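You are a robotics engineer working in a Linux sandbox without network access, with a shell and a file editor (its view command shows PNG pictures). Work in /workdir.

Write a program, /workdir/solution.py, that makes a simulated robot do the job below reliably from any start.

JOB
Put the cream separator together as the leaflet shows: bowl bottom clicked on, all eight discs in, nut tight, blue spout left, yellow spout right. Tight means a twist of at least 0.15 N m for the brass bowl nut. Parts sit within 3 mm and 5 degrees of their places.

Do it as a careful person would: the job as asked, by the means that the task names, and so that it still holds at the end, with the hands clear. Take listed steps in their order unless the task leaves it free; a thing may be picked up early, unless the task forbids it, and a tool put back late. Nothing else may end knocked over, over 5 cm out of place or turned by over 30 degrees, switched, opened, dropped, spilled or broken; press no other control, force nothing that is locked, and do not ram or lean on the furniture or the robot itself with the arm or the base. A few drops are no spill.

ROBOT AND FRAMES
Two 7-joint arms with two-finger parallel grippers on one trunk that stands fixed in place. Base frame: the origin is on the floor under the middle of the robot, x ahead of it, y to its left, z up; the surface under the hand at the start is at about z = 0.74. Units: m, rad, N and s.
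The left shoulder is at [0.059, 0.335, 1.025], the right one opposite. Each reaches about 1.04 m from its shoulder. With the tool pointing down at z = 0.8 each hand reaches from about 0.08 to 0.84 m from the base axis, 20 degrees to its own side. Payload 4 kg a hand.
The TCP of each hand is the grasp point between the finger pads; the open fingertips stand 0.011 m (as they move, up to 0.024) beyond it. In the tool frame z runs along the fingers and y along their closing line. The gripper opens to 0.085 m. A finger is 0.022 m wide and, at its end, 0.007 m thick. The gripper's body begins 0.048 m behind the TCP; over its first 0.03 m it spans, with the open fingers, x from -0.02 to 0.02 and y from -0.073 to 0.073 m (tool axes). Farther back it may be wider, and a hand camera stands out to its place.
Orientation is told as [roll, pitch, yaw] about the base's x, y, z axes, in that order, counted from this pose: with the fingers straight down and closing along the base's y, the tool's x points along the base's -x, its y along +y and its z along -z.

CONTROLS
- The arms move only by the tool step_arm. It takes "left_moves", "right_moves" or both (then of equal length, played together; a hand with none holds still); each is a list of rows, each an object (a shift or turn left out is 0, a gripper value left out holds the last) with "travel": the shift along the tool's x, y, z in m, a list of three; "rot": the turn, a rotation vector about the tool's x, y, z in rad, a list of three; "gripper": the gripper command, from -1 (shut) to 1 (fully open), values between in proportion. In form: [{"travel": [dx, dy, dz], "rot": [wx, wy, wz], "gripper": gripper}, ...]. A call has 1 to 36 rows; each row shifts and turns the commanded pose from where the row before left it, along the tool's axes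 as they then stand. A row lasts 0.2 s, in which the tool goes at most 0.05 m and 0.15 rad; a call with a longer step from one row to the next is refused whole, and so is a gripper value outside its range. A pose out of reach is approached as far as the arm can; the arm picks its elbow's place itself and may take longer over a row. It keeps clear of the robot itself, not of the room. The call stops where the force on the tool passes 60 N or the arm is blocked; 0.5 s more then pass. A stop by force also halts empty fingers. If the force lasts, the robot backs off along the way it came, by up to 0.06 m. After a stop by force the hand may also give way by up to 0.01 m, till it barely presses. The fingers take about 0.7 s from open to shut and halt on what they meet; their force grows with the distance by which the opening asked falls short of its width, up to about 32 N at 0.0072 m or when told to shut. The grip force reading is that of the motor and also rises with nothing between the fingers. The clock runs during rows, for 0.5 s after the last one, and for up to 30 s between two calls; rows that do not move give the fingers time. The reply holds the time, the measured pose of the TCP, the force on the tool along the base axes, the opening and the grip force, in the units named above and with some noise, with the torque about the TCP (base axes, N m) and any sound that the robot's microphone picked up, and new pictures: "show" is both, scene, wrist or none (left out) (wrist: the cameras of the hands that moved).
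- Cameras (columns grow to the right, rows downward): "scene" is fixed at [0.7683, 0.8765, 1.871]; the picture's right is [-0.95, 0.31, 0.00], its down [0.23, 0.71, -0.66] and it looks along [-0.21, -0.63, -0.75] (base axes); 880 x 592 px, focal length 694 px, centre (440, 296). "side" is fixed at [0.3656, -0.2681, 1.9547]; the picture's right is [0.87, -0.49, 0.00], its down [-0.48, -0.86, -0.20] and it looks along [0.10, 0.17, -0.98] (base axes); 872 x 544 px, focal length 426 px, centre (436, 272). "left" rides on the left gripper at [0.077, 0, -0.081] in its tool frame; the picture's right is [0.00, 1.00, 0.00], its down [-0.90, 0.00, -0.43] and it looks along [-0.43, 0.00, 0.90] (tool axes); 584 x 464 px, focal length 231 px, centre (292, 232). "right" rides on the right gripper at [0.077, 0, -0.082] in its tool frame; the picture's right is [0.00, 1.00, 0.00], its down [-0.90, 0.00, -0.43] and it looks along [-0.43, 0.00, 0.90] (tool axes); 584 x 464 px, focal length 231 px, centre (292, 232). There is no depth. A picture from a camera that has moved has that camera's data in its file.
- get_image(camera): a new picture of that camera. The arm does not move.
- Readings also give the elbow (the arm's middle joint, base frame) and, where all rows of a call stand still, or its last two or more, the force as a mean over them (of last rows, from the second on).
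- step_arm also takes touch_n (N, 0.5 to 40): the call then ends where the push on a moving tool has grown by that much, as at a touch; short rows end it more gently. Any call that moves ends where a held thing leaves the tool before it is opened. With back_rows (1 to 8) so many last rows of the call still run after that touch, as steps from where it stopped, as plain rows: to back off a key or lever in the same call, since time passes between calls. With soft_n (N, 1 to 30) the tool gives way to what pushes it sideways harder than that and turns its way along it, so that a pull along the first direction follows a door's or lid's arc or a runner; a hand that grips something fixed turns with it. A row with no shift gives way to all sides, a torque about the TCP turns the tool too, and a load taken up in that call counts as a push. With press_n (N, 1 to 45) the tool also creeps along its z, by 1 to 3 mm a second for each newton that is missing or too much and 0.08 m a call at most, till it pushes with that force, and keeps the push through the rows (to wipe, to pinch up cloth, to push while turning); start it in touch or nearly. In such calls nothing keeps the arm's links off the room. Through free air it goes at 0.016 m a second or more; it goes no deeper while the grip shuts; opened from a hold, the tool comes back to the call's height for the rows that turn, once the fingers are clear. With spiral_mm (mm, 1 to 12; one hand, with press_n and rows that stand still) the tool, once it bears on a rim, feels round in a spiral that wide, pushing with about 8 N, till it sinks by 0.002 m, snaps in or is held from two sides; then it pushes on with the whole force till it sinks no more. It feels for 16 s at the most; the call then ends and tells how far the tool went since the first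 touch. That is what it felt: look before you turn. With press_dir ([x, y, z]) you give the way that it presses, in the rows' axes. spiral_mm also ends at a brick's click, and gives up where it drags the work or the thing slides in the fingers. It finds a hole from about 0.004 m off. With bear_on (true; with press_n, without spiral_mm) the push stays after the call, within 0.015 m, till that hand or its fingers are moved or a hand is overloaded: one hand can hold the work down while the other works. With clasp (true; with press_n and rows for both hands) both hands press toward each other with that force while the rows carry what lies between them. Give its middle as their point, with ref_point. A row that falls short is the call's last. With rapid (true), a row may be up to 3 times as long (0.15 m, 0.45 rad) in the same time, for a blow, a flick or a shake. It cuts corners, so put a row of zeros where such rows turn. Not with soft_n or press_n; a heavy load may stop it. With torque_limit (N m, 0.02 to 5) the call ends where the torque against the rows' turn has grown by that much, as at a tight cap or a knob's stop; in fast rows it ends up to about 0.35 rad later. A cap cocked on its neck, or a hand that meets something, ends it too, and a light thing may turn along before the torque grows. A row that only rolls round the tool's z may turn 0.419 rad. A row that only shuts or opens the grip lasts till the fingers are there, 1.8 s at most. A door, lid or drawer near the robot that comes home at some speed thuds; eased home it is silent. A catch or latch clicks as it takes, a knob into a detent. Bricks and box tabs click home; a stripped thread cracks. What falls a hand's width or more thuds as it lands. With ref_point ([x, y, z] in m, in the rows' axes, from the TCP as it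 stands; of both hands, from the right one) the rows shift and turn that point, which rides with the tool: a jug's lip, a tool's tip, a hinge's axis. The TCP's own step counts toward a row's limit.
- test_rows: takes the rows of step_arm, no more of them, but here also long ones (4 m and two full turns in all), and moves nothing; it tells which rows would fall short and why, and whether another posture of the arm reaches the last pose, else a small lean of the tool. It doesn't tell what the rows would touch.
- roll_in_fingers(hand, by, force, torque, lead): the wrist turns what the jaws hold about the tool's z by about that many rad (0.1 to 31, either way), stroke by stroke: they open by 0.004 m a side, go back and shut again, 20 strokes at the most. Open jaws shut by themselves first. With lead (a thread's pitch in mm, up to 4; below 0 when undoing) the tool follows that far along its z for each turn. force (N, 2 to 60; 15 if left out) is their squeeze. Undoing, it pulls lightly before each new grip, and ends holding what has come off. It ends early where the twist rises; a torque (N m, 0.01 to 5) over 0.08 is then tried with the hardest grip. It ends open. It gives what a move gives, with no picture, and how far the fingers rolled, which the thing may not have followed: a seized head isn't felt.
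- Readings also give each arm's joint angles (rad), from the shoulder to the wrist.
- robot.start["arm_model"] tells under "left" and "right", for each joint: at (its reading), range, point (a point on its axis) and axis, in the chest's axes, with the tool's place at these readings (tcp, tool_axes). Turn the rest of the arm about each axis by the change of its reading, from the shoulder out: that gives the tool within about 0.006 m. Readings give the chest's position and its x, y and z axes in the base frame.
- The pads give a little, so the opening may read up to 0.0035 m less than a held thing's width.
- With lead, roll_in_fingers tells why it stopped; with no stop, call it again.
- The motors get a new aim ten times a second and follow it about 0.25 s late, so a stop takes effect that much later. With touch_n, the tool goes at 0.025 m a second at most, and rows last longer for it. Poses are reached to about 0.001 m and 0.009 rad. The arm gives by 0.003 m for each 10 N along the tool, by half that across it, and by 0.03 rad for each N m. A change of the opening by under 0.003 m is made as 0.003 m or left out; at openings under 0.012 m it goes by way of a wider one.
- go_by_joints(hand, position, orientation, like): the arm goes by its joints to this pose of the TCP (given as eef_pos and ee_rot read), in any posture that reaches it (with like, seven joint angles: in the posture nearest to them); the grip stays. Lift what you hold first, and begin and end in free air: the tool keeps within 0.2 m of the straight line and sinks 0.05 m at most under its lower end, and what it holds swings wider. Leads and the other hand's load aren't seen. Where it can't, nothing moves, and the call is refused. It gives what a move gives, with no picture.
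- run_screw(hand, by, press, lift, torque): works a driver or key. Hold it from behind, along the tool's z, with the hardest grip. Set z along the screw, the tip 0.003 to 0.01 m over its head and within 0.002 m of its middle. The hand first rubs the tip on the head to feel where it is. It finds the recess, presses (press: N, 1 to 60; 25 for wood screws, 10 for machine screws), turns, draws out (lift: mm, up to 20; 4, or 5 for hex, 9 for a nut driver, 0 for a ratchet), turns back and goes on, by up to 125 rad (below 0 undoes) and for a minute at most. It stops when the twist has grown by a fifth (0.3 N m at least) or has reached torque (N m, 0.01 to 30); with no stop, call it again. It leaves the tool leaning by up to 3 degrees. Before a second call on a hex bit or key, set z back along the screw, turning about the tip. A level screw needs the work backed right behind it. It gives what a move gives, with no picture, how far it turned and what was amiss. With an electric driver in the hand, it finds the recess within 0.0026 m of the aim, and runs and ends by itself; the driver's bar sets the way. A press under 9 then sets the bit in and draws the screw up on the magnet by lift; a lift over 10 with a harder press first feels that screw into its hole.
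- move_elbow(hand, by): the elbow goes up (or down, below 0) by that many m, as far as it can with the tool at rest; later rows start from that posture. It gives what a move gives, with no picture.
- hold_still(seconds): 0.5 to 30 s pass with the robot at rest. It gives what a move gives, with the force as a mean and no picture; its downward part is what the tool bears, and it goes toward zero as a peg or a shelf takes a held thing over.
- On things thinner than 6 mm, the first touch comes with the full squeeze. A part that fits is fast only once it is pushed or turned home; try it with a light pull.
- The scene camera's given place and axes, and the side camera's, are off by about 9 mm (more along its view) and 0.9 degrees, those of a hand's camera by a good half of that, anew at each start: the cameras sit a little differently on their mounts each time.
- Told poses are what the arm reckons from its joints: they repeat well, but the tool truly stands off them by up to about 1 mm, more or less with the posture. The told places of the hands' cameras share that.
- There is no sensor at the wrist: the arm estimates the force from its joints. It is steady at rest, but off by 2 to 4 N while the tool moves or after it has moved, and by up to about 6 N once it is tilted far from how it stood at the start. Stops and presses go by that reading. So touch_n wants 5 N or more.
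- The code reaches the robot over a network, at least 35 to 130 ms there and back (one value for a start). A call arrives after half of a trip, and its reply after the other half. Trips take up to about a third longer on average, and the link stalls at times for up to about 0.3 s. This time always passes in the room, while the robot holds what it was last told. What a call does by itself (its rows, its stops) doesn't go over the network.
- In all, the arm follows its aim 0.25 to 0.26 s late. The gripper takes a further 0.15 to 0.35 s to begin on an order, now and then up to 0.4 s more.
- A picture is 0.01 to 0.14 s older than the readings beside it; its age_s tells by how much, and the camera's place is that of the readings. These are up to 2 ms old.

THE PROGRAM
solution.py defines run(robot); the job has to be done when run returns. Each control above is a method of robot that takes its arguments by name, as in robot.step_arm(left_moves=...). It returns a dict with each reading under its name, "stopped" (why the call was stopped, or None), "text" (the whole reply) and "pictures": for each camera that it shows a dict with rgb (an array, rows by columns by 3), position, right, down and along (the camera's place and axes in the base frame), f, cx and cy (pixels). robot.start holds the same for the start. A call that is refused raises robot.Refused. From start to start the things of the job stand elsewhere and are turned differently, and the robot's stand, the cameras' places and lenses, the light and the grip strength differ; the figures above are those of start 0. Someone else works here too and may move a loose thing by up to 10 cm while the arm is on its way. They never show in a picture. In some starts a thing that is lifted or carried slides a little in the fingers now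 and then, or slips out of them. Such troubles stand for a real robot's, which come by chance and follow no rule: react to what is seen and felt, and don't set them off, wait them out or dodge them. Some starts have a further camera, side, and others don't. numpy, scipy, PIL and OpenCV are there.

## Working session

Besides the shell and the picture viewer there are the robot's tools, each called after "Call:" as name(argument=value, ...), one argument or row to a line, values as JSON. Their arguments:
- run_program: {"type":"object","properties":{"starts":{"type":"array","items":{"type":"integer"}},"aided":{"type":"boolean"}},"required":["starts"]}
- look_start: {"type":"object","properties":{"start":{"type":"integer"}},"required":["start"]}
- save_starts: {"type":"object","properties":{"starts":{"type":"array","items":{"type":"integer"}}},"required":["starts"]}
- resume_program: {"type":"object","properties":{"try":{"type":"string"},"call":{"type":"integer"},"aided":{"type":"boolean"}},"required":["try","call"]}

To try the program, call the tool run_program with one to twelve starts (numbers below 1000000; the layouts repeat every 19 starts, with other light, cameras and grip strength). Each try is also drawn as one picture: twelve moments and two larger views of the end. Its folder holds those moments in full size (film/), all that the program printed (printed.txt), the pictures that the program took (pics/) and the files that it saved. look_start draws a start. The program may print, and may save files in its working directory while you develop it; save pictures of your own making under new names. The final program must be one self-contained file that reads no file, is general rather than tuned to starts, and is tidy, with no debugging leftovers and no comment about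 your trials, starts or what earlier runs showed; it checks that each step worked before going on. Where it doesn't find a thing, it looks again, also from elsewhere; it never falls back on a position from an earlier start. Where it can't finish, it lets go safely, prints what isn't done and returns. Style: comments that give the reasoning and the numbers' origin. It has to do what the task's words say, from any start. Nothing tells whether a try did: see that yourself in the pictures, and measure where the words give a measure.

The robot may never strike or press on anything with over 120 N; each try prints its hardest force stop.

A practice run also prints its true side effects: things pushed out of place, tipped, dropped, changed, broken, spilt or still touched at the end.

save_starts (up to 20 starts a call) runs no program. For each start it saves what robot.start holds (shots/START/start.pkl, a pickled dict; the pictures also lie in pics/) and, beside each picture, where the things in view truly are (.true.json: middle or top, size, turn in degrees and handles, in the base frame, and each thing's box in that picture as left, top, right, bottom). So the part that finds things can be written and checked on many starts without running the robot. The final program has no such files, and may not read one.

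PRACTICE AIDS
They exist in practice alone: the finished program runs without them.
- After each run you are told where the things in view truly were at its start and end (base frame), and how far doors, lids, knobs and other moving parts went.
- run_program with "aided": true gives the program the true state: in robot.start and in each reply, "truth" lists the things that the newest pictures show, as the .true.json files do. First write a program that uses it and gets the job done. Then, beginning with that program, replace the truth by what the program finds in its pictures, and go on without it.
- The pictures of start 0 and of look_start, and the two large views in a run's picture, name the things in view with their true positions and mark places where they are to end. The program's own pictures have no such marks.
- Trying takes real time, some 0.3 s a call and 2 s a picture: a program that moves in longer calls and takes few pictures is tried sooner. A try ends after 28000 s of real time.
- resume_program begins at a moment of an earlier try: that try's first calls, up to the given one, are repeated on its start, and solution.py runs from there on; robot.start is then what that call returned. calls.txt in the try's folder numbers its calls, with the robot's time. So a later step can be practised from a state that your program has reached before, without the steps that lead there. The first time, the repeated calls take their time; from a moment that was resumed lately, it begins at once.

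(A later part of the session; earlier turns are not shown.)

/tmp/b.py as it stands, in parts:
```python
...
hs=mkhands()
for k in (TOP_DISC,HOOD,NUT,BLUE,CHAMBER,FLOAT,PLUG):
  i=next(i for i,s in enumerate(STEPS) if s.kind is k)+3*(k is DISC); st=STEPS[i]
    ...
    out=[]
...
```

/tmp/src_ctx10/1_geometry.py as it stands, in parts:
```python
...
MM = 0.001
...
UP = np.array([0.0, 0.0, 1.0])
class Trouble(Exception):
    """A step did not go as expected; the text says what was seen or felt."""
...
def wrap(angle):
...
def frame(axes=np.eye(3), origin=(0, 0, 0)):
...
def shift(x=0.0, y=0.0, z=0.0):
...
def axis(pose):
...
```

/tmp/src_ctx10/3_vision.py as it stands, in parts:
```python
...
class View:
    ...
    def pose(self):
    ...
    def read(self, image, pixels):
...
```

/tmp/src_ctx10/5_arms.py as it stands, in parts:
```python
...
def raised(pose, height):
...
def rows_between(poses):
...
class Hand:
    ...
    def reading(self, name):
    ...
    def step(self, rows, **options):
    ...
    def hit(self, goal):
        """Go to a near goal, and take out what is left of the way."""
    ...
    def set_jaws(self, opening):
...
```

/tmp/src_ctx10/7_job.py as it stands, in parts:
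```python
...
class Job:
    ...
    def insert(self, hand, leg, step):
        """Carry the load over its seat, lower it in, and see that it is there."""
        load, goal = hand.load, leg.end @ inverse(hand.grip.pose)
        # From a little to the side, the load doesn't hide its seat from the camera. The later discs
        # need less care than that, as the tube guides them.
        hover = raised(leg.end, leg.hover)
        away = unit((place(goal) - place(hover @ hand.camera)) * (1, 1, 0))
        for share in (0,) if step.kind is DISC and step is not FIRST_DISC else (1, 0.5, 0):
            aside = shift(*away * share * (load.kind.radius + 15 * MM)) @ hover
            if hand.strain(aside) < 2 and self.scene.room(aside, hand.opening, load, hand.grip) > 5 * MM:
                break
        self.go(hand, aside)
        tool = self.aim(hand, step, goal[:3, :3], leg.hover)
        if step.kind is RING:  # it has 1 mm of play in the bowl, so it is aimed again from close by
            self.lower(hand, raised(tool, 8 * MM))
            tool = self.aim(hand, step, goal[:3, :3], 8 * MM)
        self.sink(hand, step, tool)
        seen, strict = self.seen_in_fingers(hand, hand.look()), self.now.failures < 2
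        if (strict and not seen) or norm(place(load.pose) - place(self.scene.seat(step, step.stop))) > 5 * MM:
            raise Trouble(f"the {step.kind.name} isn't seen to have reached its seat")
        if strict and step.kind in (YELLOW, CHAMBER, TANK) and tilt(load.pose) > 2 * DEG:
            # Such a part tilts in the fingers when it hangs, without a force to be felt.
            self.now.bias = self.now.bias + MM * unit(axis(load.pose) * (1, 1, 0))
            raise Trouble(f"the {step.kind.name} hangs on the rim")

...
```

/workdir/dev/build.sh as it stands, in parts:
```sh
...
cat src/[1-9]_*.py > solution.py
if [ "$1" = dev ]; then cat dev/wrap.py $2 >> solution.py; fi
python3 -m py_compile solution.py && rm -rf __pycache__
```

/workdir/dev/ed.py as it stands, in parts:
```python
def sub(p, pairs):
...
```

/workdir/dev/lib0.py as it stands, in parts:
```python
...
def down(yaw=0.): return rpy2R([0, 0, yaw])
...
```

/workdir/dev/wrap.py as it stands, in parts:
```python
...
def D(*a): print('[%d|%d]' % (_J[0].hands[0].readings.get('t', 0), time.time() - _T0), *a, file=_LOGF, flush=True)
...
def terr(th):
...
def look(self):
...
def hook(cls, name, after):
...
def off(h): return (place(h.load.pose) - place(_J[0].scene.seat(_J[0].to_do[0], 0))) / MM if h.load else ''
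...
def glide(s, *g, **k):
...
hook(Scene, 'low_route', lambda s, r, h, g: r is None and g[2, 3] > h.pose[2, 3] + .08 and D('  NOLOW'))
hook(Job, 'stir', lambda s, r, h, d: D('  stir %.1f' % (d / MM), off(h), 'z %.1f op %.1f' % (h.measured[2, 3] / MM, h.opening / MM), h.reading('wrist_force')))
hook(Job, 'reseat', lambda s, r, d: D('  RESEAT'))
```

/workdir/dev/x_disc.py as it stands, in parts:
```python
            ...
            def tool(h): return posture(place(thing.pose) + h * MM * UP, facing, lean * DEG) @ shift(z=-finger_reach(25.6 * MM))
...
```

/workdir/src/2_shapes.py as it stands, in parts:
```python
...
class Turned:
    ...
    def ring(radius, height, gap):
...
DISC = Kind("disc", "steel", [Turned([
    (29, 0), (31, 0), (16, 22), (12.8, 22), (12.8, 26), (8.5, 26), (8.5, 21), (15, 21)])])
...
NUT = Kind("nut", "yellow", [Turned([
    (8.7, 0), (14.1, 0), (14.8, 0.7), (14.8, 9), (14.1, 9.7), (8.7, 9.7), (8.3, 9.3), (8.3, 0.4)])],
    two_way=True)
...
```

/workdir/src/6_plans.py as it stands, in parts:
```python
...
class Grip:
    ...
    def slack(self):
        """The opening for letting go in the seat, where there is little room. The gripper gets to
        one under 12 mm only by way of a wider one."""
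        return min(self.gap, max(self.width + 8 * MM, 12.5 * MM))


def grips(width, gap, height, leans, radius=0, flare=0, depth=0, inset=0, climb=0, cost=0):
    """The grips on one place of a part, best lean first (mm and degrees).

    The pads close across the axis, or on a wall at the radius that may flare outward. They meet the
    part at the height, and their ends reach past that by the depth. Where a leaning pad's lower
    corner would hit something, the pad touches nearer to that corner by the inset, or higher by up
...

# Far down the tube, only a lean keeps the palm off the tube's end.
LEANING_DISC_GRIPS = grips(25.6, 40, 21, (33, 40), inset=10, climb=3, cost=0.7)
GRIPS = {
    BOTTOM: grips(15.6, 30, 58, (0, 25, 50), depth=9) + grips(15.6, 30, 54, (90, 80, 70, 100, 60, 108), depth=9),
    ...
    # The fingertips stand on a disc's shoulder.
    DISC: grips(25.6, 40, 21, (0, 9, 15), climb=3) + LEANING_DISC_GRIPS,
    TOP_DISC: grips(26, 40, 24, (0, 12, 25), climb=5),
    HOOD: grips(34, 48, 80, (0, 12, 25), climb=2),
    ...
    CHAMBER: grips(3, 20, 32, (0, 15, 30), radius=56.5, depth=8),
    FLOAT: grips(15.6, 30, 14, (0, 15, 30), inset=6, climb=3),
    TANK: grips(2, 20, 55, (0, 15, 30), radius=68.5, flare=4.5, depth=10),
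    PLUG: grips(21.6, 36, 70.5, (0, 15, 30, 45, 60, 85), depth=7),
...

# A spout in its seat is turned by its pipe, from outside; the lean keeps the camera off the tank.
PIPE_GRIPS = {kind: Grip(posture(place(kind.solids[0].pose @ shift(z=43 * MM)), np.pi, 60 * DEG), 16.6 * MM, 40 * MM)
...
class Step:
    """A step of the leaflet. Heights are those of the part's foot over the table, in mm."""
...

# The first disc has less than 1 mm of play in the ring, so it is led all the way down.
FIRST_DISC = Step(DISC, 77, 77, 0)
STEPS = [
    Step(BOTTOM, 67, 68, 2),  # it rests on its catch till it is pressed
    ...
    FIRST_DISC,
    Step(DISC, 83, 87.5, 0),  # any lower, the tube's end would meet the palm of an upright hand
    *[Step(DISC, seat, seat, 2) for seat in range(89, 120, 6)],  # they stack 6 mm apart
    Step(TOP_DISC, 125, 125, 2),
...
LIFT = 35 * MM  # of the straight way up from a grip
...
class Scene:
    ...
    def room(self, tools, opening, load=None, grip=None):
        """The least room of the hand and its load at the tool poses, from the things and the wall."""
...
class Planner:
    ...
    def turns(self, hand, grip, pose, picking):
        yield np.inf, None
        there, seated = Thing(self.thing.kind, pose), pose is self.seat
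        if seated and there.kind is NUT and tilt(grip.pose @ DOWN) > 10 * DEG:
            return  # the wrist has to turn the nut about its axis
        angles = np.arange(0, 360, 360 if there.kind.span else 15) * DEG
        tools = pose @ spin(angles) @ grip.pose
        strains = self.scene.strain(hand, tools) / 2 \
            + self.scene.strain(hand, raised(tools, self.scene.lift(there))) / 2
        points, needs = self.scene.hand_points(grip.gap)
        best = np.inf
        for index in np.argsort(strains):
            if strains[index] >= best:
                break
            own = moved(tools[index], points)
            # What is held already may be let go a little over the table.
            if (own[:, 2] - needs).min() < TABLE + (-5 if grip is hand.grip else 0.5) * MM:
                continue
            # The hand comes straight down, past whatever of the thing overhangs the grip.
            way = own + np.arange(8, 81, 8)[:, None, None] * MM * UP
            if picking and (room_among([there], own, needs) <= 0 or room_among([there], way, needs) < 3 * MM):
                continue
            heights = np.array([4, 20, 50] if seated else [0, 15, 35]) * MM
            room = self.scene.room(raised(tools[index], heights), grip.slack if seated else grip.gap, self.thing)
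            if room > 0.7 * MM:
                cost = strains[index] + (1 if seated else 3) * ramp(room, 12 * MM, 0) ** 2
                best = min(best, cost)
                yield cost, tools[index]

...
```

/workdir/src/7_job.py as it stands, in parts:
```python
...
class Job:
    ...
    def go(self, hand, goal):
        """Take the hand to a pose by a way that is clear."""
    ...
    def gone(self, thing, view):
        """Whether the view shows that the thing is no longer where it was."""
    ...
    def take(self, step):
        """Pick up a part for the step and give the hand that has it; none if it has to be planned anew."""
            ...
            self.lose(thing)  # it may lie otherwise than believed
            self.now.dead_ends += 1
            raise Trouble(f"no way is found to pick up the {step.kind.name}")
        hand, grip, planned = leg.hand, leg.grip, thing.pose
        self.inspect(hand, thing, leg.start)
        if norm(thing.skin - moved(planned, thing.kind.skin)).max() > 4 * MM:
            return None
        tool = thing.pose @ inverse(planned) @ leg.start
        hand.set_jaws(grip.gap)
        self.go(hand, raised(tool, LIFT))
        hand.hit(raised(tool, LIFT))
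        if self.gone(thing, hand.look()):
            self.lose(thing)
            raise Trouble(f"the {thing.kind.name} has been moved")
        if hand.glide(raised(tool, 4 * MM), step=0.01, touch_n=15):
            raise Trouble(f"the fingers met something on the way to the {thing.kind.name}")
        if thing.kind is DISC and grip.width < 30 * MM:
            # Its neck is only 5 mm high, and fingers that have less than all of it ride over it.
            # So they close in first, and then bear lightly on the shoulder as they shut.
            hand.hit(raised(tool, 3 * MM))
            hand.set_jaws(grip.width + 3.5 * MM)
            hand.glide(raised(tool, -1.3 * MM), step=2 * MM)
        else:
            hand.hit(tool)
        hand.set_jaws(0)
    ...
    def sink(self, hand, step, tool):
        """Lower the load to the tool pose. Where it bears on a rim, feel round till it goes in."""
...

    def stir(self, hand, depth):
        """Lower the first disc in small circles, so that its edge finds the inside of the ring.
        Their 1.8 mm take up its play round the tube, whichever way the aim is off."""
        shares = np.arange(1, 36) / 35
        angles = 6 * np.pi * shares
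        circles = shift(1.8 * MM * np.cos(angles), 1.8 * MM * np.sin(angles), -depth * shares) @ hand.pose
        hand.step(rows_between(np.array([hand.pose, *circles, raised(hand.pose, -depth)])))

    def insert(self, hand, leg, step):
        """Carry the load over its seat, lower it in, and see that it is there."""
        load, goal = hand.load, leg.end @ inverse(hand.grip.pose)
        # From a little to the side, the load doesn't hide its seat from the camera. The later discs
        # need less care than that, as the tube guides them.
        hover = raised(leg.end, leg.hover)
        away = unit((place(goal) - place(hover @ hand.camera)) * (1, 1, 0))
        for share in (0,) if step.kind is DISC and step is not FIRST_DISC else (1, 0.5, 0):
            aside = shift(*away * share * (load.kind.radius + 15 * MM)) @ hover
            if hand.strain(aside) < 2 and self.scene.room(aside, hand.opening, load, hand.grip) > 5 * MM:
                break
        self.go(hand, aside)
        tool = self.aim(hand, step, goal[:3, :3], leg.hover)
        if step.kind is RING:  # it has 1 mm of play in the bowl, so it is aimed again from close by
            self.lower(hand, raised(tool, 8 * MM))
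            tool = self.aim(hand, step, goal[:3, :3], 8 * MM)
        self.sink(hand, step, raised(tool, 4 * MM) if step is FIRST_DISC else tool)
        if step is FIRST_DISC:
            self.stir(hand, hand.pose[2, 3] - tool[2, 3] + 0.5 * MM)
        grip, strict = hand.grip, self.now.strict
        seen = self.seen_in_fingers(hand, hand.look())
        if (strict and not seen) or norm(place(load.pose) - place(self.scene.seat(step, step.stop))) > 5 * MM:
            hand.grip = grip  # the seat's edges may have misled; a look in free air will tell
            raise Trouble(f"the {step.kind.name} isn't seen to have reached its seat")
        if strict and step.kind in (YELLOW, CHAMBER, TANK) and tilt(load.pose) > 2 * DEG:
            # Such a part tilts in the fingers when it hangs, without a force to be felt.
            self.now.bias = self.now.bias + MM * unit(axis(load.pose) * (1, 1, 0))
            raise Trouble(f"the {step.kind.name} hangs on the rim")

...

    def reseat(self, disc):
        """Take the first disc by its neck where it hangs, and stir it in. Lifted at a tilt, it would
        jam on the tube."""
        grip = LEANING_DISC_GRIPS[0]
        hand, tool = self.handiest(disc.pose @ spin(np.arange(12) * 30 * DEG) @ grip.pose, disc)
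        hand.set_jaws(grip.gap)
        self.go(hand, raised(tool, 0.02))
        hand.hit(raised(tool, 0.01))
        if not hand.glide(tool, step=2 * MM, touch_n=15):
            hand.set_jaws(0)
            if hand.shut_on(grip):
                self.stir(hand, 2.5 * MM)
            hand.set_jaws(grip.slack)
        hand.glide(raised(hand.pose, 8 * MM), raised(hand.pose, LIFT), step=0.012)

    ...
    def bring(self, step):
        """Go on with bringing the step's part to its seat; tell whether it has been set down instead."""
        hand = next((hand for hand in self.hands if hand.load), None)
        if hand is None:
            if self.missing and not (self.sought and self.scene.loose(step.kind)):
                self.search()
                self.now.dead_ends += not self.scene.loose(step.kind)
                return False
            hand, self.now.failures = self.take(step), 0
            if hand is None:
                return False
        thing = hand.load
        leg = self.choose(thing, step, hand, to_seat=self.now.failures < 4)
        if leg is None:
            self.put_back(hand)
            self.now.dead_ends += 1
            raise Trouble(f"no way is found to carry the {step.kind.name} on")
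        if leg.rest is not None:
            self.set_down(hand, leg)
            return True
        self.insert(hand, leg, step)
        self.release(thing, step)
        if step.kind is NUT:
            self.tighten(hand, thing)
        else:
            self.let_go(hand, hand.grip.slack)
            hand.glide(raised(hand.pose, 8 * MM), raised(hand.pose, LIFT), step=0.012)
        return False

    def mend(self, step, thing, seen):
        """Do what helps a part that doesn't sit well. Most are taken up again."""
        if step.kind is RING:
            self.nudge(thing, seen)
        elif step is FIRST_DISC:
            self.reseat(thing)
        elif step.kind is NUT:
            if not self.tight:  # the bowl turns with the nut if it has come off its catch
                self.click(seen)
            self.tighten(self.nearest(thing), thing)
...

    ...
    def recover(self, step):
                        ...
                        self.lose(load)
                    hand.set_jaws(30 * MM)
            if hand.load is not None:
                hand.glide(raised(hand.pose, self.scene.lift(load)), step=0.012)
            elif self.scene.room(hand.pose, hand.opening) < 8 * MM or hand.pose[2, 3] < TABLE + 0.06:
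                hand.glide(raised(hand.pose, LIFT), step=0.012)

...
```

View /tmp/o.png

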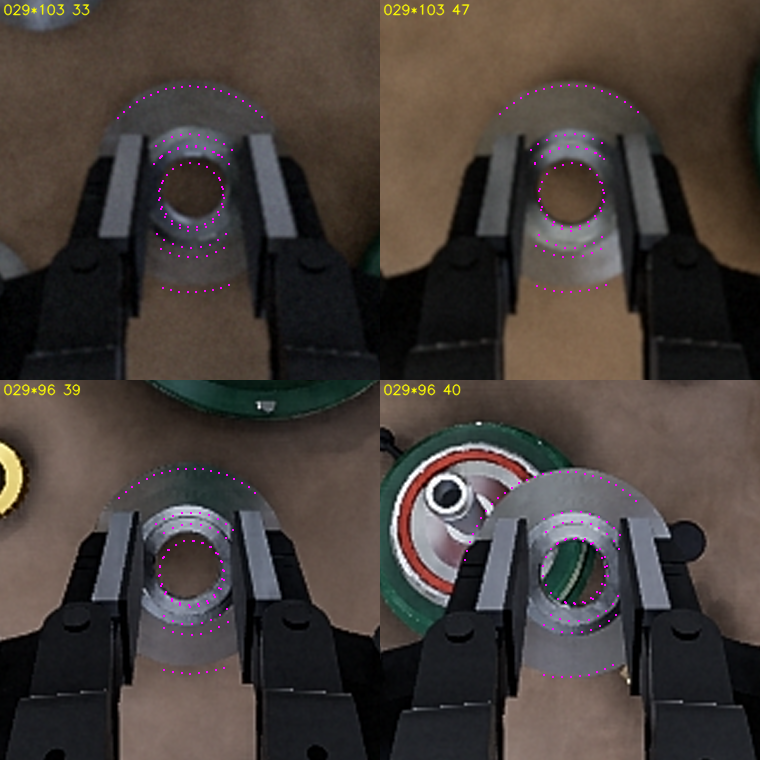

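```bash
cd /workdir; cat > /tmp/e.py <<'E'
exec(open('dev/ed.py').read())
sub('src/6_plans.py',[
('''# Far down the tube, only a lean keeps the palm off the tube's end.
LEANING_DISC_GRIPS = grips(25.6, 40, 21, (33, 40), inset=10, climb=3, cost=0.7)
''',''),
('''climb=3) + LEANING_DISC_GRIPS,
''','''climb=3),
'''),
('''# A spout in its seat is turned''','''# At the foot of the tube, only a lean keeps the palm off the tube's end.
SEATED_DISC_GRIP = grips(25.6, 40, 21, (33,), inset=10, climb=3)[0]
# A spout in its seat is turned'''),
('''# The first disc has less than 1 mm of play in the ring, so it is led all the way down.
FIRST_DISC = Step(DISC, 77, 77, 0)
''','''FIRST_DISC = Step(DISC, 77, 87.5, 0)  # any lower, the tube's end would meet the palm
'''),
('''    Step(DISC, 83, 87.5, 0),  # any lower, the tube's end would meet the palm of an upright hand
''','''    Step(DISC, 83, 87.5, 0),
'''),
('''        return min(self.gap, max(self.width + 8 * MM, 12.5 * MM))
''','''        return min(self.gap, max(self.width + 8 * MM, 12.5 * MM))

    def way_out(self, thing):
        """The direction from which the fingers come: above, or the open end of a lying part whose wall they take."""
        if thing.lies and self.width < 4 * MM:
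            return -np.sign(self.pose[2, 2]) * axis(thing.pose)
        return UP
'''),
('''            # The hand comes straight down, past whatever of the thing overhangs the grip.
            way = own + np.arange(8, 81, 8)[:, None, None] * MM * UP
''','''            # The hand comes straight in, past whatever of the thing overhangs the grip.
            way = own + np.arange(8, 81, 8)[:, None, None] * MM * outward
'''),
('''        best = np.inf
        for index in np.argsort(strains):''','''        best, outward = np.inf, grip.way_out(there) if picking else UP
        for index in np.argsort(strains):'''),
('''            room = self.scene.room(raised(tools[index], heights), grip.slack if seated else grip.gap, self.thing)
''','''            room = self.scene.room(frame(origin=np.outer(heights, outward)) @ tools[index],
                                   grip.slack if seated else grip.gap, self.thing)
'''),
])
sub('src/7_job.py',[
('''        hand.set_jaws(grip.gap)
        self.go(hand, raised(tool, LIFT))
        hand.hit(raised(tool, LIFT))
        if self.gone(thing, hand.look()):''','''        before, close = frame(origin=np.outer([LIFT, 4 * MM], grip.way_out(thing))) @ tool
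        hand.set_jaws(grip.gap)
        self.go(hand, before)
        hand.hit(before)
        if self.gone(thing, hand.look()):'''),
('''        if hand.glide(raised(tool, 4 * MM), step=0.01, touch_n=15):
            raise Trouble(f"the fingers met something on the way to the {thing.kind.name}")
''','''        if hand.glide(close, step=0.01, touch_n=15):
            hand.glide(before, step=0.012)
            raise Trouble(f"the fingers met something on the way to the {thing.kind.name}")
'''),
('''            hand.set_jaws(grip.gap)
            raise Trouble(f"the fingers shut to''','''            hand.set_jaws(grip.gap)
            hand.glide(before, step=0.012)
            raise Trouble(f"the fingers shut to'''),
('''    def stir(self, hand, depth):
        """Lower the first disc in small circles, so that its edge finds the inside of the ring.
        Their 1.8 mm take up its play round the tube, whichever way the aim is off."""
        shares = np.arange(1, 36) / 35
        angles = 6 * np.pi * shares
        circles = shift(1.8 * MM * np.cos(angles), 1.8 * MM * np.sin(angles), -depth * shares) @ hand.pose
        hand.step(rows_between(np.array([hand.pose, *circles, raised(hand.pose, -depth)])))

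''',''),
('''        self.sink(hand, step, raised(tool, 4 * MM) if step is FIRST_DISC else tool)
        if step is FIRST_DISC:
            self.stir(hand, hand.pose[2, 3] - tool[2, 3] + 0.5 * MM)
''','''        self.sink(hand, step, tool)
'''),
('''    def reseat(self, disc):
        """Take the first disc by its neck where it hangs, and stir it in. Lifted at a tilt, it would
        jam on the tube."""
        grip = LEANING_DISC_GRIPS[0]
''','''    def stir(self, disc):
        """Take the first disc by its neck and bear on it in small circles, so that its edge finds
        the inside of the ring. It isn't lifted: at a tilt it would jam on the tube."""
        grip, shares = SEATED_DISC_GRIP, np.arange(1, 36) / 35
        # 1.8 mm take up its play round the tube, whichever way the aim is off; 2.5 mm press with 10 N.
        circles = shift(1.8 * MM * np.cos(6 * np.pi * shares), 1.8 * MM * np.sin(6 * np.pi * shares), -2.5 * MM * shares)
'''),
('''                self.stir(hand, 2.5 * MM)
''','''                hand.step(rows_between(np.array([hand.pose, *circles @ hand.pose, raised(hand.pose, -2.5 * MM)])))
'''),
('''            self.reseat(thing)
''','''            self.stir(thing)
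'''),
('''        if step.kind is NUT:
            good = fast and (good or self.now.remedies > 0)
''','''        if step.kind is NUT:
            good = fast and (good or self.now.remedies > 0)
        if step is FIRST_DISC:  # it so often falls onto the ring's edge that it is stirred in any case
            good = good and self.now.remedies > 0
'''),
('''                    hand.set_jaws(30 * MM)
            if hand.load is not None:
''','''                    hand.set_jaws(30 * MM)
            elif hand.opening > 0.5 * MM and hand.reading("finger_force") > 10:  # they have got hold of something
                hand.set_jaws(max(hand.opening + 10 * MM, 12.5 * MM))
            if hand.load is not None:
'''),
])
s=open('dev/wrap.py').read()
s=s[:s.index("hook(Job, 'stir'")]+"hook(Job, 'stir', lambda s, r, d: D('  STIR', terr(d)))\n"
open('dev/wrap.py','w').write(s)
E
python3 /tmp/e.py; grep -h "finger_force" runs/029_start95/calls.txt | head -3; head -c 600 runs/029_start95/calls.txt; sed -i 's/for k in (TOP_DISC,HOOD,NUT,BLUE,CHAMBER,FLOAT,PLUG)/for k in (BLUE,CHAMBER)/' /tmp/b.py; (timeout 2000 python3 /tmp/b.py > /tmp/b.out 2>&1 &); dev/build.sh dev
```

```text
1 6.2 s go_by_joints
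2 12.4 s go_by_joints
3 14.0 s step_arm
4 14.0 s get_image
5 16.2 s step_arm
6 16.3 s get_image
7 18.5 s step_arm
8 18.6 s get_image
9 20.9 s step_arm
10 21.0 s get_image
11 23.0 s step_arm
12 23.1 s get_image
13 27.1 s step_arm
14 27.1 s get_image
15 33.3 s step_arm
16 33.4 s get_image
17 37.9 s step_arm
18 39.4 s step_arm
19 39.5 s get_image
20 41.7 s step_arm
21 41.8 s get_image
22 44.0 s step_arm
23 44.0 s get_image
24 46.2 s step_arm
25 46.3 s get_image
26 48.3 s step_arm
27 48.4 s get_image
28 52.4 s step_arm
29 52.4 s get_image
30 58.6 s step_arm
31 58.7 s get_image
```

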